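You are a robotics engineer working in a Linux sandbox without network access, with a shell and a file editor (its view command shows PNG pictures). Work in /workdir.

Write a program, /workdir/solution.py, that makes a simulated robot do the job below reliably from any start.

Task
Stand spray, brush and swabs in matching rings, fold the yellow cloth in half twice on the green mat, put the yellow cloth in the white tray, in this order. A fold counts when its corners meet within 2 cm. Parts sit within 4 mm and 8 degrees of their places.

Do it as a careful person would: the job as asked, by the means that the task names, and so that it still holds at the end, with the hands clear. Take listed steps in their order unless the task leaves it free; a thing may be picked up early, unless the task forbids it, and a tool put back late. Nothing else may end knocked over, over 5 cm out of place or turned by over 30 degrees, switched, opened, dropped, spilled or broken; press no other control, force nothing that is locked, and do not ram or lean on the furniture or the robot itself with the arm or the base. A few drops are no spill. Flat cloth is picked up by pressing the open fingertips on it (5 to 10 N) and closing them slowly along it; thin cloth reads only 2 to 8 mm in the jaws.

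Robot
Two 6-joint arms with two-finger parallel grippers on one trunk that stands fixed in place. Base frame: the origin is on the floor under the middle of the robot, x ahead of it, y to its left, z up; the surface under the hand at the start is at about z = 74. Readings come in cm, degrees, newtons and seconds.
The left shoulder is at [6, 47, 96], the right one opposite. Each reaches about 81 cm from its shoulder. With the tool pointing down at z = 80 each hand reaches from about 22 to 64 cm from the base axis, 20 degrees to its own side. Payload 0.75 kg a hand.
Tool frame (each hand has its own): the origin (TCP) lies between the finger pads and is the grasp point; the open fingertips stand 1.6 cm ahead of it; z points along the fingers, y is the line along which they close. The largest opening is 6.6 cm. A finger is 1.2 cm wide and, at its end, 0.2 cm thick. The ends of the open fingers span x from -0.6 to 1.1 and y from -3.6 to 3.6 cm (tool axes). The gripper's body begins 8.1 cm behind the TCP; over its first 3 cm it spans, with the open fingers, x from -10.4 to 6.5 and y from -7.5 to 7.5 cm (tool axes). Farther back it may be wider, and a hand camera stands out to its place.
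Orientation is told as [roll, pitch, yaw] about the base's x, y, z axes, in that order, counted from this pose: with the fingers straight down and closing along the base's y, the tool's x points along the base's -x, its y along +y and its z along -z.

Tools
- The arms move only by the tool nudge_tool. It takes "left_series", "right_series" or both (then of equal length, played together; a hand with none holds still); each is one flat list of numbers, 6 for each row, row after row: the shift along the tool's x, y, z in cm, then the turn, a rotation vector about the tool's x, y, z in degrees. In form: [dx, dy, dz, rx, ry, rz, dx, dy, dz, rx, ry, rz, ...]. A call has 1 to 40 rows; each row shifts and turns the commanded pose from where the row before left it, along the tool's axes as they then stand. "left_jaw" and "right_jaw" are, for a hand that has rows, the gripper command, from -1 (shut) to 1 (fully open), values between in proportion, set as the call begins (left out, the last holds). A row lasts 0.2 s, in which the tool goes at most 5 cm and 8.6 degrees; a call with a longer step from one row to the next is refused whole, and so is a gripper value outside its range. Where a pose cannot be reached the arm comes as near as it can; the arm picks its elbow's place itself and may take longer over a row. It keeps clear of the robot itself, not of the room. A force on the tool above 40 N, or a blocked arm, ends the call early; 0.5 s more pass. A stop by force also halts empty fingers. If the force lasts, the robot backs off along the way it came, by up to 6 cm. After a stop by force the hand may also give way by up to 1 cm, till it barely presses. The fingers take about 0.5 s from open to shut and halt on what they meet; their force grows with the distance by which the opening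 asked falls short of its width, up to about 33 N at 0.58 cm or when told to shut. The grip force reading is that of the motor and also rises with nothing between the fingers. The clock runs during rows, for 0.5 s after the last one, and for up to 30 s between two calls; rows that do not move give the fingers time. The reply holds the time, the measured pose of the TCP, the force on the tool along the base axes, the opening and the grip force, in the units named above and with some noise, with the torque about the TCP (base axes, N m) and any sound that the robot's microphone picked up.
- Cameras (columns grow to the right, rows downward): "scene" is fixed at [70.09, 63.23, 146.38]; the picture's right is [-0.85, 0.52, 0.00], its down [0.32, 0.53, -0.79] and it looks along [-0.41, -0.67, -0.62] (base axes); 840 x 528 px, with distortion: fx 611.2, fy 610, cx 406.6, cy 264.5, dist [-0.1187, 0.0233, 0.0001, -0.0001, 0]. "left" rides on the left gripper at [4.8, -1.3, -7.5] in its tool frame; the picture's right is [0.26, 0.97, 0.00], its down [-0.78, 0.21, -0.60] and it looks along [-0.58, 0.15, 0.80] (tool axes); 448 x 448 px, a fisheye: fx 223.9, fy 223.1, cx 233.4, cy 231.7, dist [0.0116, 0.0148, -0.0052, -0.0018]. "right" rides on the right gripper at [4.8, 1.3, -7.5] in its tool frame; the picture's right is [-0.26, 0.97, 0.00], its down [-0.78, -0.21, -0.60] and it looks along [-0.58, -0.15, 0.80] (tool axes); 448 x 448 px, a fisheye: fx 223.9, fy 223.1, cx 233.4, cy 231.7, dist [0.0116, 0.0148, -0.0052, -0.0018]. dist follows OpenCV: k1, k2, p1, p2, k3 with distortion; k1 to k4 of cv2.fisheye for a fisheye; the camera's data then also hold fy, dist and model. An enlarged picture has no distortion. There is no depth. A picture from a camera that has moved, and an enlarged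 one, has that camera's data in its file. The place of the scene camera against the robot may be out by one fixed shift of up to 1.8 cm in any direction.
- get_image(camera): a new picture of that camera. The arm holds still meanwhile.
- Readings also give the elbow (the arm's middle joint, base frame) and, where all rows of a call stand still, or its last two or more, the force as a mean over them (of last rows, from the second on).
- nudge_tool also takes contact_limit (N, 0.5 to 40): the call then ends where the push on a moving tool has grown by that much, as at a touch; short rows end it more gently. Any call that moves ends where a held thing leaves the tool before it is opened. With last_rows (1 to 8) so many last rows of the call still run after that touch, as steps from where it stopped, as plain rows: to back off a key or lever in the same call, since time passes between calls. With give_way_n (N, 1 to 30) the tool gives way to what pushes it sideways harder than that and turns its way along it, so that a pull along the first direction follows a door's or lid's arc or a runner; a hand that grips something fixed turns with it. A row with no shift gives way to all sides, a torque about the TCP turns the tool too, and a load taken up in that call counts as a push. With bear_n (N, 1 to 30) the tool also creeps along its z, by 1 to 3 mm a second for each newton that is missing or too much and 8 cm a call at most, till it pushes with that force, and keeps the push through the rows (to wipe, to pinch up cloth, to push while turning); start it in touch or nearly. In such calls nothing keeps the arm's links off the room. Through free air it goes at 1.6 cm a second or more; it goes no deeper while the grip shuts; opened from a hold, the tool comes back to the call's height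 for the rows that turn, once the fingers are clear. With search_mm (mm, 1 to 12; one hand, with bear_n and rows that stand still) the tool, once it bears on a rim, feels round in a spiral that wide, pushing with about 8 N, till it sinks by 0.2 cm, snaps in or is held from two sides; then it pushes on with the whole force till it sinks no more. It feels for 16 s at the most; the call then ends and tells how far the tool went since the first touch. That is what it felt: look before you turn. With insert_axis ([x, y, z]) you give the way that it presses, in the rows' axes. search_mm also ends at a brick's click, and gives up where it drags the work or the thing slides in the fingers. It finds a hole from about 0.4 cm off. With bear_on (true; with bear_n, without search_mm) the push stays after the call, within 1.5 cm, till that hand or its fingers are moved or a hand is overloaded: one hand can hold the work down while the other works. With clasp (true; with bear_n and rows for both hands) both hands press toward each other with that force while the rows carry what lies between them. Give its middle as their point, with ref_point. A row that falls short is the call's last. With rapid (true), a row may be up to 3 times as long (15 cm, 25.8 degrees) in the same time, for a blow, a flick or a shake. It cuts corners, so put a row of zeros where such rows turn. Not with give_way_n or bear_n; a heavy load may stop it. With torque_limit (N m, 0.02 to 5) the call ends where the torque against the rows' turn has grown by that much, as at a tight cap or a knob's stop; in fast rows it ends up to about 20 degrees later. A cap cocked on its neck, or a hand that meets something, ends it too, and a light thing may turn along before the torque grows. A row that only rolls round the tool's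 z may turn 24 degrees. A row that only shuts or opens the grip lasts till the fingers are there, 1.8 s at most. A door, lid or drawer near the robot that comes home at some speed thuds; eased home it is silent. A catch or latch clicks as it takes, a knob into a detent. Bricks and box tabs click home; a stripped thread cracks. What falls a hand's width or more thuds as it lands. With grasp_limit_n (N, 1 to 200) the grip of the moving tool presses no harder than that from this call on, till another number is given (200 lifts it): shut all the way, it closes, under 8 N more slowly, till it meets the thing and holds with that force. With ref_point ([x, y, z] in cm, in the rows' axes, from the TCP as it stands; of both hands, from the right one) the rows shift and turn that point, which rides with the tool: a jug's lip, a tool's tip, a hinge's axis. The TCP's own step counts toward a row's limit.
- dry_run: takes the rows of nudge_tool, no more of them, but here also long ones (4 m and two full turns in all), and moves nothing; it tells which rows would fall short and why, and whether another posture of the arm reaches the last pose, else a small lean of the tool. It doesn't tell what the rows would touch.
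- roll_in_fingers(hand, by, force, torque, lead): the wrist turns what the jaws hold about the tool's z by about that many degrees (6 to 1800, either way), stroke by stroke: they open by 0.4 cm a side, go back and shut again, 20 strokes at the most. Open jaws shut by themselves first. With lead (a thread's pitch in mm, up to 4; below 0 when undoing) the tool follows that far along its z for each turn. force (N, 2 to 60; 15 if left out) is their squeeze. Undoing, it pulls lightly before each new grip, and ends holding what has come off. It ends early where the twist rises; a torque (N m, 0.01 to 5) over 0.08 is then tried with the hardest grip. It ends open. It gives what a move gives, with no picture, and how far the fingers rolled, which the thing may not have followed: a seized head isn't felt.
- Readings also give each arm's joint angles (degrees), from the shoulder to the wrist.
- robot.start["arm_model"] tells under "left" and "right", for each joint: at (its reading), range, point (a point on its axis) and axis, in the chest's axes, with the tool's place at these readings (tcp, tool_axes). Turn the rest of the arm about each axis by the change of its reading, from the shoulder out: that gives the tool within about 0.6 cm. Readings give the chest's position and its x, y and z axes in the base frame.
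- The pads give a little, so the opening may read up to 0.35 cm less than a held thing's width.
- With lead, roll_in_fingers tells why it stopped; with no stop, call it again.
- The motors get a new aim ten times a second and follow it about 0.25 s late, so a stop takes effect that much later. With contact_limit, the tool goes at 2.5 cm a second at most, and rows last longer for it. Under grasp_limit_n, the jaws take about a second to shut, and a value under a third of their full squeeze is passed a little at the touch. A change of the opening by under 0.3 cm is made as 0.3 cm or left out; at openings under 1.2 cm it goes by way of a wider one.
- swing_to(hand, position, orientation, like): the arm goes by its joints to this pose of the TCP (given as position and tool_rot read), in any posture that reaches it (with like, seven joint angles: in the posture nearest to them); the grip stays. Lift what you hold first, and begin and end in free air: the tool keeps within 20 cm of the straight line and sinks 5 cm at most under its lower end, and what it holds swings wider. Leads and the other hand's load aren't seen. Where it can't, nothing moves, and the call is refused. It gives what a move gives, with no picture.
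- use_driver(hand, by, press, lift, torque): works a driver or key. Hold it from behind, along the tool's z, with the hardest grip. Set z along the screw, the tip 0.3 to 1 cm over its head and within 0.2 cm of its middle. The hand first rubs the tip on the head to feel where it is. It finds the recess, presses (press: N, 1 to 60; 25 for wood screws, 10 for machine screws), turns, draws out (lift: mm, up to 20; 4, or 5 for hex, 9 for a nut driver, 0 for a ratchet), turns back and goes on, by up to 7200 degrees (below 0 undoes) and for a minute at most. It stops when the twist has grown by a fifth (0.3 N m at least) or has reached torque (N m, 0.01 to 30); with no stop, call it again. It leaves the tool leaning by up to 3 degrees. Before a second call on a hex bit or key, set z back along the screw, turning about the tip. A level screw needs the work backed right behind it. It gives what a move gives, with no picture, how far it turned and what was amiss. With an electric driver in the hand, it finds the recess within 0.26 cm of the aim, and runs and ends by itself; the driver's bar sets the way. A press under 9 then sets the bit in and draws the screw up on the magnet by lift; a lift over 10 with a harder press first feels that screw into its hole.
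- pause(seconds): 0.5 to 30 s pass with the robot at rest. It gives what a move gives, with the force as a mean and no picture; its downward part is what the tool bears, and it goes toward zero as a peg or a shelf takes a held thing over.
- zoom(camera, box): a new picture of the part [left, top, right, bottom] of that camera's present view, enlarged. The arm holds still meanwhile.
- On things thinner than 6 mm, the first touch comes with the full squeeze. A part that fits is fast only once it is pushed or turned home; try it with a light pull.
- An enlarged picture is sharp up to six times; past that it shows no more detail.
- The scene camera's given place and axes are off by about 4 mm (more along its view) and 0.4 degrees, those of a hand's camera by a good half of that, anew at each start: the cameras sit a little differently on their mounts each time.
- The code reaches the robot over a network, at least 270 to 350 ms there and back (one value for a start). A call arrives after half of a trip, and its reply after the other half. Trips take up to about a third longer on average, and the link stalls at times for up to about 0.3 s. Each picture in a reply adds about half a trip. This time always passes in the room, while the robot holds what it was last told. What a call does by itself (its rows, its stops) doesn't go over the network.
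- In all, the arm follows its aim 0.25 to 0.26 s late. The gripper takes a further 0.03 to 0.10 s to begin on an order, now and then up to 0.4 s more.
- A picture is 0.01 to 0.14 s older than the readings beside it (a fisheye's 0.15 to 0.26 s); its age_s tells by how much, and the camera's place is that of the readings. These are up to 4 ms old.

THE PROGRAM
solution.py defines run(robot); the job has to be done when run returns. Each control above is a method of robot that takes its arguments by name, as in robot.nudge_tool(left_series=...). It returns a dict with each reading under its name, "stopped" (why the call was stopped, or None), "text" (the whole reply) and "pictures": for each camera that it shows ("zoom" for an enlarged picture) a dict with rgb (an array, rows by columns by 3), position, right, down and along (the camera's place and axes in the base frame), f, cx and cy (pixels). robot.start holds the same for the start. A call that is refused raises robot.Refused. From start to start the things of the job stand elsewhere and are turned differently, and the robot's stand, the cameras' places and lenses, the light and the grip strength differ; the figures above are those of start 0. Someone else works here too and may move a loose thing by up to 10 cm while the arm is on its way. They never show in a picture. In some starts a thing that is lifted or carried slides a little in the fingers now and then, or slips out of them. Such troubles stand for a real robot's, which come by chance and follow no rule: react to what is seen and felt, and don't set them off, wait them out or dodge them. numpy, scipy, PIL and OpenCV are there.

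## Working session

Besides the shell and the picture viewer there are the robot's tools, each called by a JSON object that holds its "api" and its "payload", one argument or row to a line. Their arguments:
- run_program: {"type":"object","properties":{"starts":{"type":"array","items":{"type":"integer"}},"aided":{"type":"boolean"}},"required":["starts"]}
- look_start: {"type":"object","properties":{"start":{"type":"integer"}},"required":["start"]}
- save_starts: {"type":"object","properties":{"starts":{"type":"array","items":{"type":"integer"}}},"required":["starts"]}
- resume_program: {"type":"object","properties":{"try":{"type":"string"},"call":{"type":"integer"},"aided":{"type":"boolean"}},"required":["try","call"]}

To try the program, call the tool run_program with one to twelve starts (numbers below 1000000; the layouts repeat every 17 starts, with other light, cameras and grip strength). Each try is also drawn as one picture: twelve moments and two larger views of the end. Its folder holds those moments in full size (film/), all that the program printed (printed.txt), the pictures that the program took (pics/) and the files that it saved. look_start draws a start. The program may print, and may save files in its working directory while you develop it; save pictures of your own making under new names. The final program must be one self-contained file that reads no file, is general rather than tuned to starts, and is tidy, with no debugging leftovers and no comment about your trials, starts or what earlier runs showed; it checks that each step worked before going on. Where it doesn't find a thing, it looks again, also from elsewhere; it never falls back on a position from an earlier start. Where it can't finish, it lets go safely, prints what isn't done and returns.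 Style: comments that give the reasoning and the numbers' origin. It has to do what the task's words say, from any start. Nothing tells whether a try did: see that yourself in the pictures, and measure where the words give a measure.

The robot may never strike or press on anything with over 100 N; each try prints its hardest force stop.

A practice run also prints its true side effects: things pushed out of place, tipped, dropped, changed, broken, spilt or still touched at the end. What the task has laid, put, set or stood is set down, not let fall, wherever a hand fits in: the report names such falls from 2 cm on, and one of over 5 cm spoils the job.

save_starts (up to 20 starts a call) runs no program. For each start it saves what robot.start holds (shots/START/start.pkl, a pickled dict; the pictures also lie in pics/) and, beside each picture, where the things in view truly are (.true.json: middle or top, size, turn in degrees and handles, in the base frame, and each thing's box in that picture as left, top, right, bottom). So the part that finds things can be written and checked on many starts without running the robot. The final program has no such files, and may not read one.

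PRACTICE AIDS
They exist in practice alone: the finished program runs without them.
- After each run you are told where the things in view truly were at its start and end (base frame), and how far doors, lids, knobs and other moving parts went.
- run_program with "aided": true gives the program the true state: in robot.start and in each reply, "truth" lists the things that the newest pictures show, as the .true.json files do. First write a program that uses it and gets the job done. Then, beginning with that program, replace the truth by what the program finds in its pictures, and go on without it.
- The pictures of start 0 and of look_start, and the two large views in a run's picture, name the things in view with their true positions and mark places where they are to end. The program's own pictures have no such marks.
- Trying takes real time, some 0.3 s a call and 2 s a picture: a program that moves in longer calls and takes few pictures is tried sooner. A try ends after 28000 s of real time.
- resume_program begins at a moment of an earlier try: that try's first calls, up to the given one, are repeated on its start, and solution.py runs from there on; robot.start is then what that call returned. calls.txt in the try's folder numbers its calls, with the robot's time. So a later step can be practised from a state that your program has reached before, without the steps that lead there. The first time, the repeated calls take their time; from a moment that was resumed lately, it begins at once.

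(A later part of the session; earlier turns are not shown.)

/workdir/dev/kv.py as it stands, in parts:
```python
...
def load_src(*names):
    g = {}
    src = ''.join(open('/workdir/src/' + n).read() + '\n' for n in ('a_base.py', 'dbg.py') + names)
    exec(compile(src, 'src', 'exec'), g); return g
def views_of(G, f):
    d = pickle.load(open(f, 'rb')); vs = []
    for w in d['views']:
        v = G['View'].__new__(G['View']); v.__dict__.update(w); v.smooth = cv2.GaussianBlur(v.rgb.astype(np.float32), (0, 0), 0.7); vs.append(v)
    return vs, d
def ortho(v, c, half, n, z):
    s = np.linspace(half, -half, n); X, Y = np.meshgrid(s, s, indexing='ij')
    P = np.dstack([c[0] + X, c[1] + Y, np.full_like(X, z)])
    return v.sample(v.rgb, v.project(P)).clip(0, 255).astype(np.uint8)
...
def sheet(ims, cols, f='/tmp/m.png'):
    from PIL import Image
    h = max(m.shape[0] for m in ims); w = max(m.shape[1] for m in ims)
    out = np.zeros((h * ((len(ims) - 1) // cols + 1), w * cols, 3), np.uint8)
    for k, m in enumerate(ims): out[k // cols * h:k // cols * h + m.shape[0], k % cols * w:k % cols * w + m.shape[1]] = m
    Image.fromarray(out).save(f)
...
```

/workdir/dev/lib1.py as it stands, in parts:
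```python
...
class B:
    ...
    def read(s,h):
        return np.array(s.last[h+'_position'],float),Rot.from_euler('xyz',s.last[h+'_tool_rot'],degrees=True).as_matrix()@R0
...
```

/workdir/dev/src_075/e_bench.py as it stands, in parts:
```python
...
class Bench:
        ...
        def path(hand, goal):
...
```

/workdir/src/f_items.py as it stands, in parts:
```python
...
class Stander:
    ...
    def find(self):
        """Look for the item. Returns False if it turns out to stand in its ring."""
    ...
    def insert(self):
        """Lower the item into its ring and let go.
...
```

```bash
cd /workdir/src; cat h_fold.py z_main.py x_drop.py b.sh c.sh mk.sh
```

```text
def CORNERS(rig, look=True):  # dbg
    if look and LOG.truth: rig.look()  # dbg
    return np.array(TRUE('yellow cloth')) if LOG.truth else np.zeros((4, 3))  # dbg
def STACK(rig, tag, a, look=True):  # dbg
    k = CORNERS(rig, look)[[0, 3, 2, 1]]; d = (k - k[0]) @ np.array([a, np.cross(a, UP), UP]).T  # dbg
    P(tag, 'a', d[1:, 0].round(1), 'b', d[1:, 1].round(1), 'z', d[2:, 2].round(1), 'max %.1f' % max(length(p - q) for p in k for q in k), 'c0', k[0]); return d  # dbg
# ---------------------------------------------------------------- folding the cloth and putting it away

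HALF_CLOTH = 16.15   # the cloth is 32.3 cm square
MEET, UNSURE = 2.0, 0.2   # the task's measure for the corners of a fold, and how well the pictures tell it
# The first nip is made this far beyond the middle line. The top layer then ends short, where its corners
# show against the bottom layer and it can be drawn exactly to its place; a long one would hide it.
OFF_MIDDLE = 1.8
NIP = 4.4            # from 3.8 cm apart the fingers may raise no ridge, from 5 cm one beside their middle
# The first fold's top layer is aimed LEAD to the left, and SLACK short at its right end. Drawn any farther, it
# would turn the spine up there, and the pinch for the second fold could miss the inner layer.
LEAD, SLACK = 0.25, 0.4
INNER = 1.0    # the inner layer takes the shorter way round the second crease, and ends so far beyond the outer one
DRIFT = 0.45   # the half that is swung round draws the corner under it toward the robot by this much (measured)
SWING_END = MAT_TOP + 3.3   # the tips' height at the end of the second fold: over the ridge that the first nip left


class Folder(Fingers):
    def see(self, layers):
        """The cloth's outline, from both hands' cameras and the scene camera, nearer or higher if need be."""
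        bench, rig = self.bench, self.rig
        for ahead, height in ((-5 if layers > 1 else -11, 20), (-14, 28), (2, 24)):
            bench.travel({hand: hand.within_reach((bench.mat.middle + [ahead, 15 * hand.side, height], tool_axes(0)))
                          for hand in rig.hands}, jaws={hand: 0 for hand in rig.hands}, step=4.0)
            views = [bench.locate(hand) for hand in rig.hands] + [rig.look()]
            outline = cloth_outline(views, bench.mat, MAT_TOP + layers * LAYER)
            if outline is not None:
                LOG.keep('see', *views); P('SEE', layers, Sheet(outline).size, Sheet(outline).middle[:2], round(bearing(Sheet(outline).away), 1))  # dbg
                return Sheet(outline), views
        raise Trouble("the yellow cloth was not found")

    def watch(self, hand, corner, side):
        """Post a hand's camera over a far corner and a little outside it, from where the layers' edges show."""
        self.bench.travel({hand: hand.within_reach((corner + [5, 6 * side, 16], tool_axes(0)))},
                          jaws={hand: 0}, step=4.0)
        return self.bench.locate(hand)

    # ---- The first fold. The far corners lie at the end of the arms' reach, so the cloth is taken by its
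    # middle line instead: it hangs in two halves, and is laid down toward the robot.

    def nip_stance(self, hand, corners, rim):
        """The stance across the middle of a side edge, as near to that edge as the things in the tray allow."""
        along = unit(corners[1] - corners[0])
        out, middle = np.cross(UP, along) * hand.side, corners.mean(0)
        # The ridge rises in the right place from 0.35 cm on the near side to 0.7 cm on the far side (measured).
        middle = middle + along * (OFF_MIDDLE + 0.15)
        middle = middle + along * V['bias'][int(hand.side < 0)]  # dbg
        for inset in np.arange(1.3, 5, 0.3):
            spot = middle + out * ((rim - middle) @ out - inset) - along * NIP / 2
            t = Touch(hand, at_height(spot, MAT_TOP + LAYER), along, -90 * hand.side, 8)   # the task's 5 to 10 N
            room = clearance(t.pose(t.middle(NIP), t.axes), NIP, self.bench.obstacles())
            if room > 1.3:
                break
        P('  stance', hand.name, round(inset, 1), round(room, 1), t.lean)  # dbg
        return t

    def nip(self, sheet, hands):
        """Nip the cloth at the side edges of some hands. Returns the touches that hold it."""
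        sides = [[0, 3] if hand.side > 0 else [1, 2] for hand in hands]
        rims = [sheet.rim(sheet.corners[side].mean(0), sheet.left * hand.side) for hand, side in zip(hands, sides)]
        views = self.hover(list(map(self.nip_stance, hands, sheet.corners[sides, :], rims)), NIP, 7.0, shut=True)
        touches = []
        for hand, side, rim, view in zip(hands, sides, rims, views):
            corners = [outermost(view, sheet.corners[k], sum(sheet.normals[k]), 2.0) for k in side]
            LOG.keep('hover1_' + hand.name, view)  # dbg
            rim = rim_in(view, rim, sheet.left * hand.side, 1.5)
            if rim is None or corners[0] is None or corners[1] is None:   # the cloth isn't where it was seen
                P('UNSEEN', hand.name, rim, corners)  # dbg
                return []
            touches.append(self.nip_stance(hand, np.array(corners) - tips_error(view, hand.pose), rim))
        self.press(touches, NIP)
        self.gather(touches)
        self.lift(touches, 1.5)
        for t in touches: P('NIP', t.hand.name, NIP, round(V['bias'][int(t.hand.side < 0)] + t.miss, 2), t.hand.opening)  # dbg
        return [t for t in touches if t.holds]

    def take_by_the_middle(self):
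        """The touches of the left and the right hand. One that has caught the cloth waits while the other tries again."""
        held = []
        for _ in range(6):
            if not held:
                sheet, _ = self.see(1)
            held += self.nip(sheet, [hand for hand in self.rig.hands if hand not in hands_of(held)])
            V['bias'] = V['bias'] * 0  # dbg
            if len(held) == 2:
                return sorted(held, key=lambda t: -t.hand.side)
        raise Trouble("the cloth could not be picked up by its middle")

    def first_fold(self):
        mat = self.bench.mat
        touches = self.take_by_the_middle()
        away, left = heading(mat.yaw), heading(mat.yaw + 90)
        start = {t: t.point for t in touches}
        middle, span = sum(start.values()) / 2, level(start[touches[0]] - start[touches[1]])
        yaw = wrap(bearing(left) - bearing(span))
        # The tips come down 1.5 cm within the mat's near edge, where a finger still clears the tray's corner,
        # and as far to the right as the mat allows: there the right hand can follow all of the second fold.
        laid = mat.middle - away * 19.3 - left * np.clip(mat.middle[1] - 1, 0, 2.3) + UP * 0.6
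        # The longer half hangs 15.5 cm below the tips. Setting out 5 cm beyond that draws both halves out straight.
        hung = laid + away * (15.5 + 5.0) + UP * (15.5 + 2)

        def lifted(t, share):
            return at_height(start[t], start[t][2] + share * (hung - start[t])[2]), t.axes

        def carried(t, share):
            rotation = turn(UP * yaw * share)
            point = middle + (hung - middle) * share + rotation @ span * t.hand.side / 2
            return at_height(point, hung[2]), rotation @ t.axes

        def lowered(t, share):
            point = hung + level(laid - hung) * share + UP * (laid - hung)[2] * share ** 1.4
            return point + left * length(span) / 2 * t.hand.side, turn(UP * yaw) @ t.axes

        self.follow(touches, lifted, np.linspace(0.2, 1, 5))
        self.follow(touches, carried, np.linspace(0.2, 1, 5), 1.5)
        self.follow(touches, lowered, np.linspace(0, 1, 13)[1:])
        P('LAID', [t.hand.opening for t in touches])  # dbg
        self.let_go(touches)

    def lips(self, sheet, hand, wide):
        """The top corner at a hand's end of the first fold, and the spine there. None if the corner doesn't show.

        Also returns how far that corner lies within the outline's side, and how far beyond the bottom layer.
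        """
        out, away, corner = sheet.left * hand.side, sheet.away, sheet.corners[3 if hand.side > 0 else 2]
        close = self.rig.enlarge(hand, self.watch(hand, corner, hand.side), [corner - out - away * 2.5], 7)
        top = top_corner(close, corner - away * 1.5, out, away)
        LOG.image(close.rgb, 'lip'); LOG.keep('lip_' + hand.name, close, corner=corner, out=out, away=away)  # dbg
        if top is None:
            P('  lips', hand.name, None)  # dbg
            return None

        def rim(view, point, way):
            seen = rim_in(view, sheet.rim(point, way), way, 1.5)
            return sheet.rim(point, way) if seen is None else seen

        within, short = ((rim(close, top - other * 2, way) - top) @ way for way, other in ((out, away), (away, out)))
        # A top layer that is too long hides the bottom one, but it makes the fold wider by half of its excess.
        # The nip's ridge takes up some 1.3 cm of that excess, and a width within 0.5 cm of right tells nothing.
        lip, spine = (rim(wide, corner - out * 3.5 - away * 8, way) for way in (away, -away))
        excess = 2 * ((lip - spine) @ away - HALF_CLOTH - 0.1)   # the crease bulges by 0.1 cm
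        c = CORNERS(self.rig); k = 3 if hand.side > 0 else 2; P('  lips', hand.name, (np.array([sheet.left, sheet.away]) @ (c[k] - c[3 - k])).round(1), np.round([within, short, excess, 2 * ((top - spine) @ away - HALF_CLOTH)], 1))  # dbg
        if hand.side < 0 and short < 1.0 and excess < -1.2:   # a spine that is turned up makes the fold look narrow
            P('STANDS')  # dbg
            return top, spine, within, 0.1
        return top, spine, within, SLACK * (hand.side < 0) - short if short > 0.45 else (excess + 1.3) * (excess > 1.0)

    def square_up(self):
        """Check the first fold, and slide its top layer to rights. Returns the cloth as it then lies."""
        for rounds_left in range(7, -1, -1):
            sheet, views = self.see(2)
            ends = [self.lips(sheet, hand, view) for hand, view in zip(self.rig.hands, views)]
            if None in ends:
                continue
            tops, spines, within, beyond = zip(*ends)
            # The cloth is no true square: folded straight, its top layer lies about 0.75 cm to the right.
            miss = LEAD - (within[1] - within[0])
            good = -0.7 < min(beyond) and max(beyond) <= 0 and abs(miss) < 0.65
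            if good or (rounds_left < 3 and max(np.hypot(beyond, miss)) < 1.5):
                return sheet
            # The cloth buckles ahead of a finger, so it is always drawn from the side that it is to go to.
            if max(beyond) > 0:
                # Too far back does no harm: a layer that falls short can be drawn exactly to its place.
                strokes = {hand: (spine + sheet.away * (excess + 2.5), -sheet.away * (excess + 1))
                           for hand, spine, excess in zip(self.rig.hands, spines, beyond) if excess > 0}
            else:
                # Drawn sideways, the layer also turns, so that its leading corner loses a third of the way.
                turned = miss - 0.5 * (beyond[0] - beyond[1])
                strokes = {hand: (top - (sheet.left * hand.side + sheet.away) * 3,
                                  sheet.left * miss * 1.15 + sheet.away * (max(turned * hand.side, 0) / 3 - excess))
                           for hand, top, excess in zip(self.rig.hands, tops, beyond)}
            P('DRAG1', *[h.name[0] + str((np.array([sheet.left, sheet.away]) @ s[1]).round(1)) for h, s in strokes.items()])  # dbg
            self.drag(strokes, MAT_TOP + 2 * LAYER)
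        raise Trouble("the corners of the first fold don't meet")

    # ---- The second fold. The right hand takes the right end of the spine, where it gets both layers. It
    # turns that corner over along a diagonal, and then swings it round to the left end of the spine, so that
    # the crease rolls on to the middle line and the free corners follow, drawn out flat.

    def pinch(self, hand, find_rim, rim, out, layers, depth, roll, force):
        """Pinch all layers at a folded edge: one fingertip pins them, the other sweeps in over the mat.

        Returns the touch; None if the edge isn't where it was seen, or wasn't caught.
        """
        z = MAT_TOP + layers * LAYER * 0.8
        opening = (depth + 1.2) / np.cos(np.radians(roll))   # the outer tip lands 1.2 cm beside the cloth
        t = Touch(hand, at_height(rim - out * depth, z), out, 0, force, roll)
        view, = self.hover([t], opening)
        seen = find_rim(view)
        LOG.keep('hover_' + hand.name, view); P('  rim', None if seen is None else (seen - rim)[:2])  # dbg
        if seen is None:
            return None
        t.spot = at_height(seen - out * depth, z)
        self.press([t], opening)
        self.sweep([t], opening)
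        self.lift([t], 1.0)
        P('PINCHED', t.lean, hand.opening, 'd %.1f' % ((seen - t.spot) @ out))  # dbg
        return t if t.holds else None

    def second_fold(self):
        rig = self.rig
        for _ in range(4):
            sheet = self.square_up()
            a, b = sheet.left, sheet.away
            spine = sheet.rim(sheet.middle, -b)
            left_end, right_end = (spine + a * ((sheet.rim(spine + b * 4, way) - spine) @ a) for way in (a, -a))
            out = -unit(a + b)

            def corner(view):
                """Where the two edges cross, less the 0.5 cm by which the cloth is rounded off there."""
                side, near = rim_in(view, right_end + b * 3.5, -a, 2.5), rim_in(view, right_end + a * 3.5, -b, 2.5)
                return None if side is None or near is None else side + b * ((near - side) @ b) - out * 0.5

            whole = self.watch(rig.left, sheet.corners[3], 1)
            bottom = outermost(rig.enlarge(rig.left, whole, [sheet.corners[3]], 6), sheet.corners[3], a + b, 2.0)
            c0 = CORNERS(rig)  # dbg
            # A steep roll gets the outer finger under the corner, so that it doesn't draw the bottom layer in.
            t = bottom is not None and self.pinch(rig.right, corner, right_end - out * 0.5, out, 2, 1.8, 32, 4)
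            c = CORNERS(rig) - c0; P('SHEAR', (1.8, 2, 32, 4), (np.array([a, b]) @ c[1]).round(1), (np.array([a, b]) @ c[2]).round(1), (np.array([a, b]) @ (c0[2] - c0[1])).round(1))  # dbg
            if t:
                break
        else:
            raise Trouble("the cloth could not be gripped for the second fold")

        self.steer(t, self.swing(t, level(left_end + right_end) / 2, a, b), whole, bottom, a, b)
        if not t.holds:
            raise Trouble("the cloth slipped out of the fingers in the second fold")
        self.shift([t], UP * (MAT_TOP + 1.8 - t.point[2]), 0.5)
        self.let_go([t])
        self.bench.park(rig.right)
        self.even_up(bottom, a, b)

    def swing(self, t, hinge, a, b):
        """Turn the gripped corner over and swing it round the middle of the spine. Returns the hand's last axes."""
        grip, low, high = level(t.spot), t.point[2], MAT_TOP + 2.3   # the tips keep the pinched corner over the cloth

        def image(angle):
            """The grip mirrored in a crease at an angle to the middle line, with slack at first and a pull at last."""
            normal = turn(-UP * angle) @ a
            return grip + normal * (2 * (hinge - grip) @ normal + np.interp(angle, [0, 45], [0.8, -1.0]))

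        def over(t, x):
            share = (1 - np.cos(np.pi * x)) / 2
            height = low + (high - low) * share + 6 * np.sin(np.pi * x)
            return grip + (image(45) - grip) * share + UP * height, t.rolled(t.roll * (1 - share), share)

        def swung(t, angle):
            height = high + (SWING_END - high) * smooth_step((20 - angle) / 14)
            # The lean that reach asks for would hold the free corner up in the air; this tilt lets it down.
            tilt = turn(a * 18 * smooth_step((40 - angle) / 25))
            return image(angle) + UP * height, tilt @ turn(UP * (90 - 2 * angle)) @ t.rolled(0, 1)

        # The top half lands up to 4 degrees ahead of the hand, and can be drawn on but not pushed back.
        self.follow([t], over, np.linspace(0.05, 1, 20))
        self.follow([t], swung, np.linspace(43, 5.5, 20))
        return swung(t, 5.5)[1]

    def steer(self, t, axes, whole, bottom, a, b):
        """Draw the held half on till its corners lie on the bottom one, as the left hand's camera shows them."""
        skew = 0
        for _ in range(8):
            corners = self.stack_corners(self.rig.left, whole, bottom - a, a, b)
            if corners is None:
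                break
            top, leftmost, farthest = (corner - bottom for corner in corners)
            # A pinch that took more of the outer layer lets the inner one peep out at the far side. That one
            # can't be moved afterwards but the top one can, so then it is the inner corner that is placed.
            if farthest @ b > 0.25:
                skew = (farthest - top) @ b
            further = max(skew - 0.5, 0)
            # The two upper corners are to lie on either side of the two lower ones, of which one has drifted.
            inner = leftmost @ a if leftmost @ a > 0.35 else top @ a + max(INNER - further, 0)
            short, beyond = -(top @ a + inner) / 2, top @ b + further + DRIFT
            P('  top', np.round([top @ a, top @ b, leftmost @ a, skew], 1))  # dbg
            if short < 0.5 and abs(beyond) < 0.5:
                break
            # The corner goes up to 1.6 times as far as the hand. The top half pivots at the crease's far
            # end: what the corner lies too far away, a turn takes back.
            short, beyond = np.clip(short, 0, 3), np.clip(beyond, -2, 2)
            axes = turn(-UP * np.degrees(0.6 * beyond / HALF_CLOTH)) @ axes
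            goal = at_height(t.point + 0.6 * (a * short - (a + b) * beyond), SWING_END)
            self.rig.move({t.hand: [t.within_reach(goal, axes)]}, step=0.5, hold=1)

    def stack_corners(self, hand, whole, guess, a, b):
        """Of the twice folded cloth's corners, the top one and those farthest out along a and b; or None."""
        for guess in (guess, guess - a * 4 + b * 2):   # the second is where a top half ends that lags
            close = self.rig.enlarge(hand, whole, [guess], 6.5)
            top = top_corner(close, guess, a, b)
            LOG.keep('top', close, bottom=guess + a); LOG.image(close.rgb, 'top'); STACK(self.rig, 'TOP', a)  # dbg
            if top is not None:
                outer = [outermost(close, top + way * 2.5, way + (a + b), 5.0) for way in (a, b)]
                if outer[0] is not None and outer[1] is not None:
                    return top, *outer
        return None

    def gape(self, hand, corner, a, b):
        """The top one of the four corners, the direction to the one farthest out, and how far apart they lie."""
        for aside in (0, 0.5, 1.0, 1.5):
            corners = self.stack_corners(hand, self.watch(hand, corner + (a + b) * aside, 1), corner - a, a, b)
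            if corners is not None:
                top, *outer = corners
                way = max((other - top for other in outer), key=length)
                P('EVEN', np.round([way @ a, way @ b, max(length(way) - 0.15, length(outer[0] - outer[1]))], 1))  # dbg
                # An edge's shadow begins 0.15 cm within it.
                return top, unit(way), max(length(way) - 0.15, length(outer[0] - outer[1]))
        raise Trouble("the four corners of the cloth were not seen")

    def even_up(self, bottom, a, b):
        """Check that the four corners meet, and draw the top one out if it falls short of the bottom one."""
        for rounds_left in range(3, -1, -1):
            top, way, apart = self.gape(self.rig.left, bottom, a, b)
            # A stroke takes the inner layer along by half of its length, so it does no good beyond that corner.
            short = (bottom - top) @ way
            if apart < MEET - 0.5 or short < 0.6 or not rounds_left:   # the way to the tray may add 0.5 cm
                break
            self.drag({self.rig.left: (top - (a + b) * 2.7, way * short)}, bottom[2] + 2 * LAYER)
        if apart > MEET + UNSURE:
            raise Trouble("the corners of the second fold don't meet")

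    # ---- Into the tray. A folded cloth that hangs falls open, so it is drawn by its last fold, which holds
    # all four layers: along the mat, over the tray's wall and down into the well.

    def put_in_tray(self):
        bench, rig, hand = self.bench, self.rig, self.rig.right
        # A steep roll gets the outer finger under the stack, so that no layer is drawn in more than the others.
        # If that catches nothing, the grip goes deeper and flatter.
        for depth, roll, force in ((1.3, 40, 4), (1.6, 30, 5), (2.0, 20, 6), (2.4, 12, 7), (2.9, 10, 7)):
            sheet, _ = self.see(4)
            if np.abs(sheet.size - HALF_CLOTH).max() > 4:   # the corners' 2 cm, and the creases' bulges
                raise Trouble("the cloth doesn't lie folded into a quarter")
            bench.park(rig.left)
            bench.find_tray()
            out, extent = -sheet.left, (sheet.outline - sheet.middle) @ sheet.away
            rim = sheet.rim(sheet.middle + sheet.away * (extent.max() + extent.min()) / 2, out)
            t = self.pinch(hand, lambda view: rim_in(view, rim, out, 2.0), rim, out, 4, depth, roll, force)
            if t is None:
                continue
            STACK(rig, 'GRIPPED', -out)  # dbg
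            self.draw_in(t)
            self.let_go([t])
            a, b = heading(bench.tray.yaw + 90), heading(bench.tray.yaw)
            STACK(rig, 'TRAY', a)  # dbg
            if LOG.truth: P('well', (np.array(LOG.truth['yellow cloth']['centre']) - bench.tray.well)[:2], 'top', LOG.truth['yellow cloth']['top_z'], 'tray moved', (np.array(TRUE('white tray')[0]) - bench.tray.middle)[:2])  # dbg
            if self.lies_in_well():
                corner = at_height(bench.tray.well + (a + b) * HALF_CLOTH / 2, TRAY_FLOOR + 2 * LAYER)
                if self.gape(hand, corner, a, b)[2] > MEET + UNSURE:
                    raise Trouble("the corners of the cloth have come apart on the way to the tray")
                return
        raise Trouble("the folded cloth could not be laid in the tray")

    def draw_in(self, t):
        tray = self.bench.tray
        onward = heading(tray.yaw - 90)
        end = at_height(tray.well + onward * 6.4, TRAY_FLOOR + 1.0)   # half the folded cloth, less what is gripped
        # The cloth trails its grip like a cart whose axle lies 11 cm behind. That point is led along a smooth
        # curve; the hand keeps ahead of it along the tangent. The last 16 cm, over the well, are straight.
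        trail, straight, landing = 11, 16, 5
        first, last = level(t.spot - t.out * trail), level(end - onward * (trail + straight))
        third = length(last - first) / 3
        knots = np.array([first, first + t.out * third, last - onward * third, last])

        def axes(way, share):
            """The roll goes over to -12 degrees, which keeps the outer finger off the tray's far wall."""
            return turn(UP * wrap(bearing(way) - bearing(t.out))) @ t.rolled(t.roll * (1 - share) - 12 * share, share)

        def drawn(t, x):
            weights = np.array([(1 - x) ** 2, 2 * x * (1 - x), x * x])
            way = unit(weights @ np.diff(knots, axis=0))
            point = weights @ (knots[:3] + x * np.diff(knots, axis=0))
            return at_height(point + way * trail, MAT_TOP + 3 + 4 * smooth_step(x / 0.9)), axes(way, x)

        def landed(t, rest):
            share = max(1 - rest / landing, 0)
            return end - onward * rest + UP * (MAT_TOP + 7 - end[2]) * (1 - share ** 1.4), axes(onward, 1)

        self.follow([t], drawn, np.linspace(0, 1, 17), 1.0)
        self.follow([t], landed, np.arange(straight)[::-1], 1.2)

    def lies_in_well(self):
        """Whether the middle of the well is covered, and no cloth hangs out over its walls."""
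        bench, hand, tray = self.bench, self.rig.right, self.bench.tray
        bench.travel({hand: (at_height(tray.well, TABLE + 20), tool_axes(0))}, jaws={hand: 0})
        views = [bench.locate(hand), self.rig.look()]
        grid = table_grid(tray.well, WELL_SIZE / 2 + 3, 0.5)
        off_middle = np.abs((grid - tray.well) @ turn(UP * tray.yaw))[:, :2].max(1)
        shares = []
        for points in (grid[off_middle < 6] + UP, grid[off_middle > WELL_SIZE / 2 + 1.5] + UP * 2):
            shown = np.array([view.shows(points) for view in views])
            yellow = np.array([is_yellow(view.colours(points)) for view in views])
            shares.append((yellow & shown).any(0).mean())
        P('IN WELL', np.round(shares, 2)); LOG.keep('well', *views, well=tray.well, yaw=tray.yaw)  # dbg
        return shares[0] > 0.8 and shares[1] < 0.03


V = dict(bias=np.zeros(2))  # dbg
# ---------------------------------------------------------------- the job

def run(robot):
    robot = LOG.wrap(robot)  # dbg
    bench = Bench(robot)
    standers, folder = [Stander(bench, item) for item in ITEMS], Folder(bench)
    steps = [(f"stand the {stander.item.name} in the {stander.item.colour} ring", stander.run) for stander in standers]
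    steps += [("fold the cloth in half", folder.first_fold), ("fold it in half again", folder.second_fold),
              ("put it in the tray", folder.put_in_tray)]
    try:
        bench.survey()
        bench.park(bench.left)
        while steps:
            steps[0][1]()
            steps.pop(0)
        # The work on the cloth passes close to the rings.
        knocked = [stander.item.name for stander in standers if not stander.is_home()]
        print(f"Not done: no longer in its ring: {', '.join(knocked)}." if knocked else "The job is done.")
    except (Trouble, robot.Refused) as trouble:
        print(f"Stopped: {trouble}. Not done: {'; '.join(name for name, _ in steps)}.")
        P('Trouble', trouble)  # dbg
    except Exception:  # dbg
        import traceback; P('Error', traceback.format_exc()[-900:].replace('\n', ' '))  # dbg
    # Whatever is still in the fingers is set down, and the hands are taken clear.
    for clear_up in [stander.put_back for stander in standers] + [folder.put_down, bench.park]:
        try:
            clear_up()
        except (Trouble, robot.Refused) as trouble:
            print(f"While clearing up: {trouble}.")
    LOG.save()  # dbg
V = dict(bias=np.zeros(2))
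def run(robot):
    robot = LOG.wrap(robot)
    bench = Bench(robot); rig = bench.rig; rng = np.random.default_rng(START)
    try:
        bench.survey(); bench.park(bench.left)
        for item in ITEMS:
            s = Stander(bench, item); hand = s.hand
            if not s.find() or not s.pick(): continue
            ring = bench.tray.ring(item); share = rng.uniform(0, 1.0); height = rng.uniform(5, 10)
            place = s.origin + share * (ring - s.origin); s.yaw = s.plan_release(place)
            rig.move({hand: [raised(hand.pose, 9.5), s.upright_pose(at_height(place, TABLE + 9.5), s.yaw)]}, step=1.8)
            tilt = turn(hand.pose[1][:, 1] * rng.uniform(-12, 12))
            rig.move({hand: [(hand.pose[0] + (ring - s.origin) * 0.15, tilt @ hand.pose[1])]}, step=1.2, jaws={hand: 2 * item.radius + 0.3}, hold=4)
            s.held = None
            rig.move({hand: [raised(hand.pose, 5)]}, hold=3)
            views = bench.overview(bench.beyond_tray()); bench.see_tray(views)
            t = LOG.truth[NAMES[item.name]]; P('DROPPED', item.name, round(share, 2), t)
            LOG.keep('drop', *views, things={k: LOG.truth.get(v) for k, v in NAMES.items()}, tray=(bench.tray.foot, bench.tray.yaw))
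    except Trouble as trouble:
        P('Trouble', trouble)
    except Exception:
        import traceback; P('Error', traceback.format_exc()[-900:].replace('\n', ' '))
    LOG.save()
#!/bin/bash
cd /workdir/src; ./mk.sh b_rig.py c_mat.py d_solids.py e_bench.py f_items.py g_cloth.py h_fold.py z_main.py; python3 -c "import ast;ast.parse(open('/workdir/solution.py').read());print('ok')"; python3 -m pyflakes ../solution.py 2>&1 | head
#!/bin/bash
cd /workdir/src; ./mk.sh b_rig.py c_mat.py d_solids.py e_bench.py f_items.py g_cloth.py h_fold.py z_cloth.py
#!/bin/bash
cd /workdir/src; cat a_base.py dbg.py "$@" > ../solution.py; python3 -m py_compile ../solution.py && date
```

```bash
cd /workdir; grep -n "DROPPED" runs/071_*/out.txt | cut -c1-420 | head -40; grep -h "text:" runs/0[4-8]*/out.txt | grep -i "left the tool" | wc -l; grep -l "left the tool" runs/0[3-8]*/out.txt
```

```text
runs/071_start1500/out.txt:16:#22 t=33 DROPPED spray 0.06 {'name': 'screen spray', 'centre': [59.0, -39.5, 76.6], 'size': [3.2, 3.2, 11.2], 'yaw': -100.0, 'tilt': 79, 'foot_top_z': [73.3, 79.9]}
runs/071_start1500/out.txt:29:#38 t=59 DROPPED brush 0.6 {'name': 'dust brush', 'centre': [69.6, -26.2, 75.1], 'size': [2.2, 2.2, 8.5], 'yaw': 54.0, 'tilt': 90, 'foot_top_z': [73.6, 76.6]}
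runs/071_start1500/out.txt:42:#54 t=86 DROPPED swabs 0.68 {'name': 'swab tube', 'centre': [58.4, -30.3, 76.5], 'size': [2.8, 2.8, 8.0], 'yaw': -95.0, 'tilt': 73, 'foot_top_z': [73.5, 79.5]}
runs/071_start1501/out.txt:20:#25 t=41 DROPPED spray 0.16 {'name': 'screen spray', 'centre': [61.6, -26.1, 75.6], 'size': [3.2, 3.2, 11.2], 'yaw': 67.0, 'tilt': 90, 'foot_top_z': [73.9, 77.3]}
runs/071_start1501/out.txt:33:#41 t=70 DROPPED brush 0.94 {'name': 'dust brush', 'centre': [60.6, -39.5, 75.1], 'size': [2.2, 2.2, 8.5], 'yaw': -64.0, 'tilt': 90, 'foot_top_z': [73.6, 76.6]}
runs/071_start1501/out.txt:50:#57 t=96 DROPPED swabs 0.97 {'name': 'swab tube', 'centre': [52.1, -38.7, 78.8], 'size': [2.8, 2.8, 8.0], 'yaw': -179.0, 'tilt': 90, 'foot_top_z': [76.9, 80.7]}
runs/071_start1502/out.txt:17:#22 t=37 DROPPED spray 0.65 {'name': 'screen spray', 'centre': [61.2, -24.5, 79.6], 'size': [3.2, 3.2, 11.2], 'yaw': 6.0, 'tilt': 0, 'foot_top_z': [74.0, 85.2]}
runs/071_start1502/out.txt:31:#38 t=66 DROPPED brush 0.06 {'name': 'dust brush', 'centre': [62.2, -30.0, 78.2], 'size': [2.2, 2.2, 8.5], 'yaw': 69.0, 'tilt': 0, 'foot_top_z': [74.0, 82.5]}
runs/071_start1502/out.txt:45:#54 t=94 DROPPED swabs 0.34 {'name': 'swab tube', 'centre': [62.8, -27.1, 75.4], 'size': [2.8, 2.8, 8.0], 'yaw': -69.0, 'tilt': 90, 'foot_top_z': [73.5, 77.3]}
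runs/071_start1503/out.txt:16:#22 t=36 DROPPED spray 0.92 {'name': 'screen spray', 'centre': [52.8, -3.9, 75.9], 'size': [3.2, 3.2, 11.2], 'yaw': -107.0, 'tilt': 90, 'foot_top_z': [73.6, 78.1]}
runs/071_start1503/out.txt:29:#38 t=62 DROPPED brush 0.77 {'name': 'dust brush', 'centre': [35.9, -20.0, 75.5], 'size': [2.2, 2.2, 8.5], 'yaw': -68.0, 'tilt': 90, 'foot_top_z': [74.0, 77.0]}
runs/071_start1503/out.txt:41:#54 t=86 DROPPED swabs 0.86 {'name': 'swab tube', 'centre': [53.2, -30.5, 81.4], 'size': [2.8, 2.8, 8.0], 'yaw': -76.0, 'tilt': 0, 'foot_top_z': [77.4, 85.4]}
runs/071_start1504/out.txt:16:#22 t=33 DROPPED spray 0.58 {'name': 'screen spray', 'centre': [46.4, -22.7, 77.1], 'size': [3.2, 3.2, 11.2], 'yaw': 25.0, 'tilt': 109, 'foot_top_z': [73.5, 80.7]}
runs/071_start1504/out.txt:29:#38 t=61 DROPPED brush 0.93 {'name': 'dust brush', 'centre': [51.2, -26.0, 78.5], 'size': [2.2, 2.2, 8.5], 'yaw': -95.0, 'tilt': 90, 'foot_top_z': [77.2, 79.7]}
runs/071_start1504/out.txt:42:#54 t=96 DROPPED swabs 0.65 {'name': 'swab tube', 'centre': [64.2, -27.5, 75.4], 'size': [2.8, 2.8, 8.0], 'yaw': -112.0, 'tilt': 90, 'foot_top_z': [73.8, 77.0]}
runs/071_start1505/out.txt:16:#22 t=35 DROPPED spray 0.95 {'name': 'screen spray', 'centre': [48.2, -4.3, 75.9], 'size': [3.2, 3.2, 11.2], 'yaw': 100.0, 'tilt': 90, 'foot_top_z': [74.2, 77.6]}
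runs/071_start1505/out.txt:29:#38 t=62 DROPPED brush 0.75 {'name': 'dust brush', 'centre': [47.2, -28.2, 76.8], 'size': [2.2, 2.2, 8.5], 'yaw': -82.0, 'tilt': 113, 'foot_top_z': [73.7, 79.8]}
runs/071_start1505/out.txt:41:#54 t=90 DROPPED swabs 0.76 {'name': 'swab tube', 'centre': [66.2, -32.1, 75.4], 'size': [2.8, 2.8, 8.0], 'yaw': -90.0, 'tilt': 90, 'foot_top_z': [73.5, 77.3]}
78
runs/030_start1/out.txt
runs/030_start104/out.txt
runs/030_start140/out.txt
runs/030_start25/out.txt
runs/030_start85/out.txt
runs/031_start110/out.txt
runs/031_start146/out.txt
runs/031_start182/out.txt
runs/031_start202/out.txt
runs/031_start74/out.txt
runs/033_start87/out.txt
runs/034_start147/out.txt
runs/034_start165/out.txt
runs/034_start57/out.txt
runs/036_start104/out.txt
runs/036_start140/out.txt
runs/036_start86/out.txt
runs/037_start36/out.txt
runs/037_start91/out.txt
runs/038_start18/out.txt
runs/038_start181/out.txt
runs/038_start37/out.txt
runs/038_start74/out.txt
runs/039_start19/out.txt
runs/039_start34/out.txt
runs/040_start116/out.txt
runs/040_start121/out.txt
runs/040_start152/out.txt
runs/040_start176/out.txt
runs/040_start202/out.txt
runs/040_start39/out.txt
runs/040_start58/out.txt
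runs/040_start95/out.txt
runs/041_start1/out.txt
runs/041_start106/out.txt
runs/041_start134/out.txt
runs/041_start152/out.txt
runs/041_start53/out.txt
runs/041_start74/out.txt
runs/042_start134/out.txt
runs/043_start376/out.txt
runs/044_start376/out.txt
runs/044_start431/out.txt
runs/044_start449/out.txt
runs/044_start503/out.txt
runs/044_start523/out.txt
runs/044_start538/out.txt
runs/046_start544/out.txt
runs/046_start639/out.txt
runs/046_start696/out.txt
runs/046_start717/out.txt
runs/046_start736/out.txt
runs/047_start563/out.txt
runs/047_start620/out.txt
runs/047_start639/out.txt
runs/047_start658/out.txt
runs/047_start677/out.txt
runs/047_start696/out.txt
runs/047_start717/out.txt
runs/047_start736/out.txt
runs/048_start100003/out.txt
runs/048_start100004/out.txt
runs/048_start100005/out.txt
runs/048_start100006/out.txt
runs/048_start100007/out.txt
runs/048_start100008/out.txt
runs/048_start100010/out.txt
runs/048_start100011/out.txt
runs/048_start100013/out.txt
runs/050_start1048/out.txt
runs/050_start958/out.txt
runs/050_start976/out.txt
runs/050_start994/out.txt
runs/054_start1072/out.txt
runs/055_start1090/out.txt
runs/055_start1180/out.txt
runs/055_start1216/out.txt
runs/055_start1234/out.txt
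runs/055_start1252/out.txt
runs/064_start100023/out.txt
runs/070_start100027/out.txt
runs/071_start1502/out.txt
runs/075_start100051/out.txt
runs/080_start100063/out.txt
runs/080_start100080/out.txt
```

```bash
cd /workdir; sed -n '/^#7[5-9] /,/^#10[0-9] /p' runs/080_start100063/out.txt | cut -c1-330 | head -40; cat dev/kv.py
```

```text
#76 t=144 see swabs [ 62.51 -32.18  73.59] 1.0 ([62.6, -31.8, 78.0], 0)
#78 t=146 see swabs [ 62.49 -32.17  73.75] 0.98 ([62.6, -31.8, 78.0], 0)
#79 t=149 gripped r [ 62.53 -32.28  79.47] [ -0.3 -25.6  14.8] gap 2.67 lag [ 0.1  -0.09  0.04] F [-5.4, -1.3, 0.4]
#79 t=149 carry 2.9457223666547705 8.5 0 39 room 2.5
#81 t=154   fits [0.9] 1
#82 t=154   fits [1.] 1
#82 t=154 held swabs 1.0 change [ 0.42 -0.15 -0.24] [-0.15  0.12  0.07] ([51.4, -31.5, 86.6], 1)
#83 t=154 tray 1 [ 51.68 -25.82] -0.8 0.79 hand 0.06 [-0.1 -0.1] ([41.8, -25.0, 75.7], 0)
#84 t=154   ring [ 51.59 -32.02  74.4 ] [-0.    0.04  0.08] 0.93
#85 t=159    text: stopped in row 7 (right hand): the held thing left the tool; the commanded pose is now the measured one ['stopped in row 7 (right hand): the held thing left the tool; the commanded pose is now the measured one']
#86 t=159 tray 1 [ 51.67 -25.81] -0.8 0.81 hand -0.07 [ 0.2 -0. ] ([41.8, -25.0, 75.7], 0)
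#87 t=159   ring [ 51.58 -32.01  74.4 ] [0.05 0.03 0.05] 0.86
#88 t=162 ENTER swabs [0. 0.] [-0.02  0.05  2.5 ] [1.6, 0.6, 2.0]
#90 t=166 HOME [ 1.11 -0.37  1.49] [-1.8, -6.2, 17.0]
#93 t=172 locate right [-0. -0. -0.] [-0.04 -0.39  0.52]  51
#94 t=172 tray 1 [ 51.64 -25.84] -0.2 0.76 hand 0.1 [-1.2 -0.2] ([41.8, -25.0, 75.7], 0)
#94 t=172 found swabs [ 45.19 -54.19  74.  ] 2 0.0 ([60.8, -29.6, 75.4], 90)
#94 t=172 found swabs [ 58.32 -28.21  73.97] 1 0.38 ([60.8, -29.6, 75.4], 90)
#96 t=177 locate right [-0.   -0.07 -0.11] [-0.83 -0.06  0.05]  27
#96 t=177 tray marks 25 0 0 0.0
#96 t=177 tray 15 [ 52.07 -25.71] -0.3 0.63 hand -0.17 [ 1.  -1.8] ([41.8, -25.0, 75.7], 0)
#96 t=177 RESULT swabs 1.0 ([60.8, -29.6, 75.4], 90) ([41.8, -25.0, 75.7], 0)
#98 t=182 locate right [-0.   -0.07 -0.06] [-0.44  0.7  -0.77]  60
#98 t=182 tray marks 0 0 0 0.0
#98 t=182 tray 15 [ 51.8  -25.98] -1.3 0.62 hand -0.03 [-1.5  0.1] ([41.8, -25.0, 75.7], 0)
#98 t=182 RESULT swabs 0.2 ([60.8, -29.6, 75.4], 90) ([41.8, -25.0, 75.7], 0)
#100 t=187 locate right [ 0.04 -0.    0.08] [ 0.68 -0.78 -0.34]  20
import sys, pickle, glob, os, re
import numpy as np, cv2
def load_src(*names):
    g = {}
    src = ''.join(open('/workdir/src/' + n).read() + '\n' for n in ('a_base.py', 'dbg.py') + names)
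    exec(compile(src, 'src', 'exec'), g); return g
def views_of(G, f):
    d = pickle.load(open(f, 'rb')); vs = []
    for w in d['views']:
        v = G['View'].__new__(G['View']); v.__dict__.update(w); v.smooth = cv2.GaussianBlur(v.rgb.astype(np.float32), (0, 0), 0.7); vs.append(v)
    return vs, d
def ortho(v, c, half, n, z):
    s = np.linspace(half, -half, n); X, Y = np.meshgrid(s, s, indexing='ij')
    P = np.dstack([c[0] + X, c[1] + Y, np.full_like(X, z)])
    return v.sample(v.rgb, v.project(P)).clip(0, 255).astype(np.uint8)
def mark(m, c, half, p, col):
    n = m.shape[0]; cv2.circle(m, (int((half - (p[1] - c[1])) / 2 / half * n), int((half - (p[0] - c[0])) / 2 / half * n)), 2, col, -1)
def sheet(ims, cols, f='/tmp/m.png'):
    from PIL import Image
    h = max(m.shape[0] for m in ims); w = max(m.shape[1] for m in ims)
    out = np.zeros((h * ((len(ims) - 1) // cols + 1), w * cols, 3), np.uint8)
    for k, m in enumerate(ims): out[k // cols * h:k // cols * h + m.shape[0], k % cols * w:k % cols * w + m.shape[1]] = m
    Image.fromarray(out).save(f)
def runs(r): return sorted(glob.glob(f'/workdir/runs/{r}_start*'), key=lambda d: int(d.split('start')[-1]))
```

```bash
cd /workdir; python3 - <<'E'
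import glob,re
n=0;ev=[]
for f in sorted(glob.glob('runs/*/out.txt')):
    t=open(f).read()
    if 'gripped r' not in t or '/071_' in f: continue
    n+=1
    cut=t.find('SEE 1'); items=t if cut<0 else t[:cut]
    if 'left the tool' in items: ev.append((f,'OUT'))
    for m in re.finditer(r'held (\w+) ([\d.]+) change \[\s*(\S+)\s+(\S+)\s+(\S+)\s*\]',items):
        try:
            if abs(float(m[5].rstrip(']')))>0.9: ev.append((f[5:-8],m[1],m[5]))
        except: pass
print(n); 
for e in ev: print(e)
E
grep -l "slipped out" runs/*/out.txt | tail; grep -c "" runs/080_start100063/printed.txt; ls runs/080_start100063/film
```

```text
124
('runs/013_start12/out.txt', 'OUT')
('064_start100021', 'spray', '2.09')
('070_start100033', 'spray', '2.94')
('075_start100055', 'spray', '2.38')
('075_start100055', 'spray', '3.47')
('075_start100055', 'spray', '2.62')
('076_start100055', 'spray', '2.98')
('runs/080_start100063/out.txt', 'OUT')
1
00_0s.png
01_37s.png
02_71s.png
03_119s.png
04_182s.png
05_243s.png
06_307s.png
07_341s.png
08_377s.png
09_411s.png
10_457s.png
11_529s.png
```

```bash
cd /workdir; cat dev/s11.py; python3 dev/s11.py 2>&1 | tail -70 | cut -c1-200
```

```text
import glob,re,sys,numpy as np
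R=[]
for r in sys.argv[1:]:
  for d in sorted(glob.glob(f'runs/{r}_start*'),key=lambda d:int(d.split('start')[1])):
    T=open(d+'/out.txt').read(); arr=lambda s:np.array(s.split(),float)
    l=[np.r_[arr(a),arr(b)] for a,b in re.findall(r'lips left \[([^\]]*)\] \[([^\]]*)\]',T)]
    r_=[np.r_[arr(a),arr(b)] for a,b in re.findall(r'lips right \[([^\]]*)\] \[([^\]]*)\]',T)]
    n=re.findall(r'NIP (\w+) \S+ (\S+) (\S+)',T); dr=re.findall(r'DRAG1.*r\[([^\]]*)\]',T)
    if len(r_)<2 or len(r_[0])<5 or not dr: continue
    nl=[x for x in n if x[0]=='left'][-1]; nr=[x for x in n if x[0]=='right'][-1]
    R.append((r_[1][4],d[5:8],d[-3:],np.r_[float(nl[2]),float(nr[2]),l[0][:2],r_[0][:2],r_[0][4],arr(dr[0]),r_[1][:2],l[1][4]]))
np.set_printoptions(precision=1,suppress=True,linewidth=200,floatmode='fixed')
R.sort(key=lambda r:r[0]); names='nipl nipr La Lb Ra Rb exc0 sa sb Ra1 Rb1 Lexc1'.split(); print(names)
for z,r,s,v in R[:12]: print(z,r,s,v)
X=np.array([r[3] for r in R]); Z=np.array([r[0] for r in R]); print(len(Z),np.percentile(Z,[10,25,50,75,90]))
print({n:float(round(np.corrcoef(X[:,k],Z)[0,1],2)) for k,n in enumerate(names)})
for q in (0,5,25,50,75,95,100): print(q,np.percentile(X,q,axis=0))
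['nipl', 'nipr', 'La', 'Lb', 'Ra', 'Rb', 'exc0', 'sa', 'sb', 'Ra1', 'Rb1', 'Lexc1']
Traceback (most recent call last):
  File "/workdir/dev/s11.py", line 15, in <module>
    X=np.array([r[3] for r in R]); Z=np.array([r[0] for r in R]); print(len(Z),np.percentile(Z,[10,25,50,75,90]))
                                                                               ~~~~~~~~~~~~~^^^^^^^^^^^^^^^^^^^^
IndexError: index -1 is out of bounds for axis 0 with size 0
```

```bash
cd /workdir; grep -E "SEE|lips|DRAG1|STANDS|Trouble|NIP" runs/080_start100083/out.txt | cut -c1-150; ls runs/080_start100083 | head -80 | tr '\n' ' '
```

```text
#104 t=182 SEE 1 [33.3  33.01] [47.43  6.36] 3.0
#112 t=207 NIP left 4.4 0.14 0.17
#112 t=207 NIP right 4.4 0.04 0.84
#124 t=233 SEE 2 [17.24 34.21] [35.28  2.41] 0.8
#128 t=237   lips left [-2.3  1.2] [ 2.2  0.  -0.9 -0.7]
#132 t=242   lips right [-2.5 -3.7] [-0.1  3.6  1.5 -4.4]
#132 t=242 DRAG1 l[3.  0.3] r[3.  3.2]
#144 t=262 SEE 2 [16.64 32.7 ] [36.38  2.81] 8.8
#148 t=266   lips left [0.6 0.8] [-0.   0.1 -0.3 -0. ]
#152 t=270   lips right [ 0.7 -0.4] [ 0.2  0.2 -5.6 -5.9]
#152 t=270 STANDS
#152 t=270 DRAG1 r[-0.  -1.1]
#163 t=290 SEE 2 [16.58 32.22] [36.08  2.56] 7.8
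#167 t=294   lips left [-0.   0.8] [ 0.   0.1 -0.3 -0.1]
#171 t=298   lips right [ 0.1 -0.9] [ 0.2  0.9 -5.7 -7.1]
#171 t=298 STANDS
#171 t=298 DRAG1 r[-0.  -1.1]
#183 t=319 SEE 2 [16.4  32.48] [36.13  2.46] 5.4
#187 t=323   lips left [-0.4  1. ] [ 0.3  0.1 -0.3 -0.1]
#191 t=327   lips right [-0.4 -1.5] [-0.1  1.6 -4.4 -7.2]
#191 t=327 DRAG1 l[ 0.7 -0. ] r[0.7 1.3]
#203 t=347 SEE 2 [16.6  32.44] [36.03  2.56] 8.3
#207 t=351   lips left [0.2 0.6] [ 0.   0.1 -0.4 -0.3]
#211 t=355   lips right [ 0.4 -0.2] [ 0.1  0.2 -5.2 -5.5]
#211 t=355 STANDS
#211 t=355 DRAG1 r[ 0.  -1.1]
#223 t=376 SEE 2 [16.41 32.48] [35.98  2.41] 6.8
#227 t=380   lips left [-0.5  0.8] [ 0.3  0.1 -0.3 -0.2]
#231 t=384   lips right [-0.3 -1.2] [-0.2  1.4 -5.  -7.3]
#286 t=467 Trouble the corners of the second fold don't meet
calls.txt dbg_104_map.png dbg_124_map.png dbg_127_lip.png dbg_131_lip.png dbg_144_map.png dbg_147_lip.png dbg_151_lip.png dbg_163_map.png dbg_166_lip.png dbg_170_lip.png dbg_183_map.png dbg_186_lip.png dbg_190_lip.png dbg_203_map.png dbg_206_lip.png dbg_210_lip.png dbg_223_map.png dbg_226_lip.png dbg_230_lip.png dbg_249_top.png dbg_251_top.png dbg_254_top.png dbg_257_top.png dbg_260_top.png dbg_263_top.png dbg_274_top.png dbg_285_top.png film film.png keep_104_see.pkl keep_107_hover1_left.pkl keep_107_hover1_right.pkl keep_124_see.pkl keep_127_lip_left.pkl keep_131_lip_right.pkl keep_144_see.pkl keep_147_lip_left.pkl keep_151_lip_right.pkl keep_163_see.pkl keep_166_lip_left.pkl keep_170_lip_right.pkl keep_183_see.pkl keep_186_lip_left.pkl keep_190_lip_right.pkl keep_203_see.pkl keep_206_lip_left.pkl keep_210_lip_right.pkl keep_223_see.pkl keep_226_lip_left.pkl keep_230_lip_right.pkl keep_237_hover_right.pkl keep_249_top.pkl keep_251_top.pkl keep_254_top.pkl keep_257_top.pkl keep_260_top.pkl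 keep_263_top.pkl keep_274_top.pkl keep_285_top.pkl log.pkl out.txt pics printed.txt solution.py 
```

```bash
cd /workdir; python3 dev/s11.py 064 070 072 073 074 075 076 077 080 2>&1 | cut -c1-200; python3 - <<'E'
import sys; sys.path.insert(0,'dev')
from kv import *
G=load_src('b_rig.py','c_mat.py','d_solids.py')
ims=[]
for n in (104,124,144,163,183,223):
    vs,d=views_of(G,f'runs/080_start100083/keep_{n}_see.pkl')
    for v in vs[1:3]:
        ims.append(ortho(v,[38,-3] if n>104 else [47,6],16 if n>104 else 20,380,74.5))
sheet(ims,4)
E
```

```text
['nipl', 'nipr', 'La', 'Lb', 'Ra', 'Rb', 'exc0', 'sa', 'sb', 'Ra1', 'Rb1', 'Lexc1']
-5.7 074 040 [ 0.2  0.2 -2.2 -2.4 -2.0 -5.2  2.6  2.7  4.9  0.9 -0.1 -0.8]
-5.6 080 083 [ 0.2  0.8 -2.3  1.2 -2.5 -3.7  1.5  3.0  3.2  0.7 -0.4 -0.3]
-5.4 080 081 [ 0.2  0.2 -0.9 -2.4 -0.9 -2.7  0.4  0.8  2.2 -0.2 -0.4 -0.6]
-4.4 072 027 [ 0.2  0.2 -1.9  0.6 -1.8 -2.6  1.7  2.6  2.6  1.0  0.3 -0.7]
-3.2 074 050 [ 0.2  0.8 -1.3 -2.6 -1.2 -4.0  2.2  1.8  4.0  0.7  0.0 -0.4]
-3.0 064 018 [ 0.3  0.2  0.4  0.2  0.5  4.5  1.7 -0.0 -4.0 -1.6 -0.2  0.1]
-2.7 075 056 [ 0.2  0.3 -0.9 -2.3 -1.0 -2.1  1.8  1.0  1.8 -0.1 -0.3 -0.7]
-2.6 073 040 [ 0.2  0.3 -2.0 -2.5 -2.1 -4.7  2.2  2.2  4.5  0.4  0.1 -0.7]
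-2.1 075 053 [ 0.3  0.2 -2.1 -2.4 -2.1 -5.6  4.3  2.1  5.2  0.2 -0.4 -0.7]
-2.0 075 057 [ 0.2  0.2 -2.0 -2.7 -2.0 -5.5  4.4  2.0  5.1  0.4 -0.1 -0.7]
-1.8 064 015 [ 0.2  0.3 -0.9  0.0 -0.8  0.0  0.1  1.2  0.0  0.4  0.1 -0.2]
-1.8 073 050 [ 0.3  0.8 -1.2 -2.6 -1.3 -2.7  1.4  1.2  2.7 -0.1 -0.1 -0.6]
73 [-2.5 -1.1 -0.6 -0.4 -0.1]
{'nipl': 0.15, 'nipr': -0.31, 'La': 0.46, 'Lb': -0.26, 'Ra': 0.46, 'Rb': 0.23, 'exc0': 0.01, 'sa': -0.55, 'sb': -0.2, 'Ra1': -0.28, 'Rb1': 0.22, 'Lexc1': 0.17}
0 [ 0.2  0.2 -2.3 -5.8 -2.5 -5.6 -0.1 -0.6 -4.0 -1.6 -0.8 -1.7]
5 [ 0.2  0.2 -2.0 -5.5 -2.0 -4.3  0.2 -0.2  0.0 -0.2 -0.4 -0.8]
25 [ 0.2  0.2 -0.9 -2.8 -0.8 -2.7  1.8  0.5  2.2 -0.1 -0.3 -0.6]
50 [ 0.2  0.2 -0.8 -2.7 -0.7 -2.6  2.1  0.7  2.5  0.1 -0.1 -0.4]
75 [ 0.3  0.3 -0.7 -2.5 -0.6 -2.5  2.4  1.0  2.7  0.2  0.1 -0.2]
95 [0.3 0.8 0.4 0.0 0.5 0.1 2.7 2.4 4.2 0.7 0.6 0.0]
100 [0.8 0.9 0.6 1.2 0.8 4.5 4.4 3.0 5.2 1.0 1.0 0.2]
```

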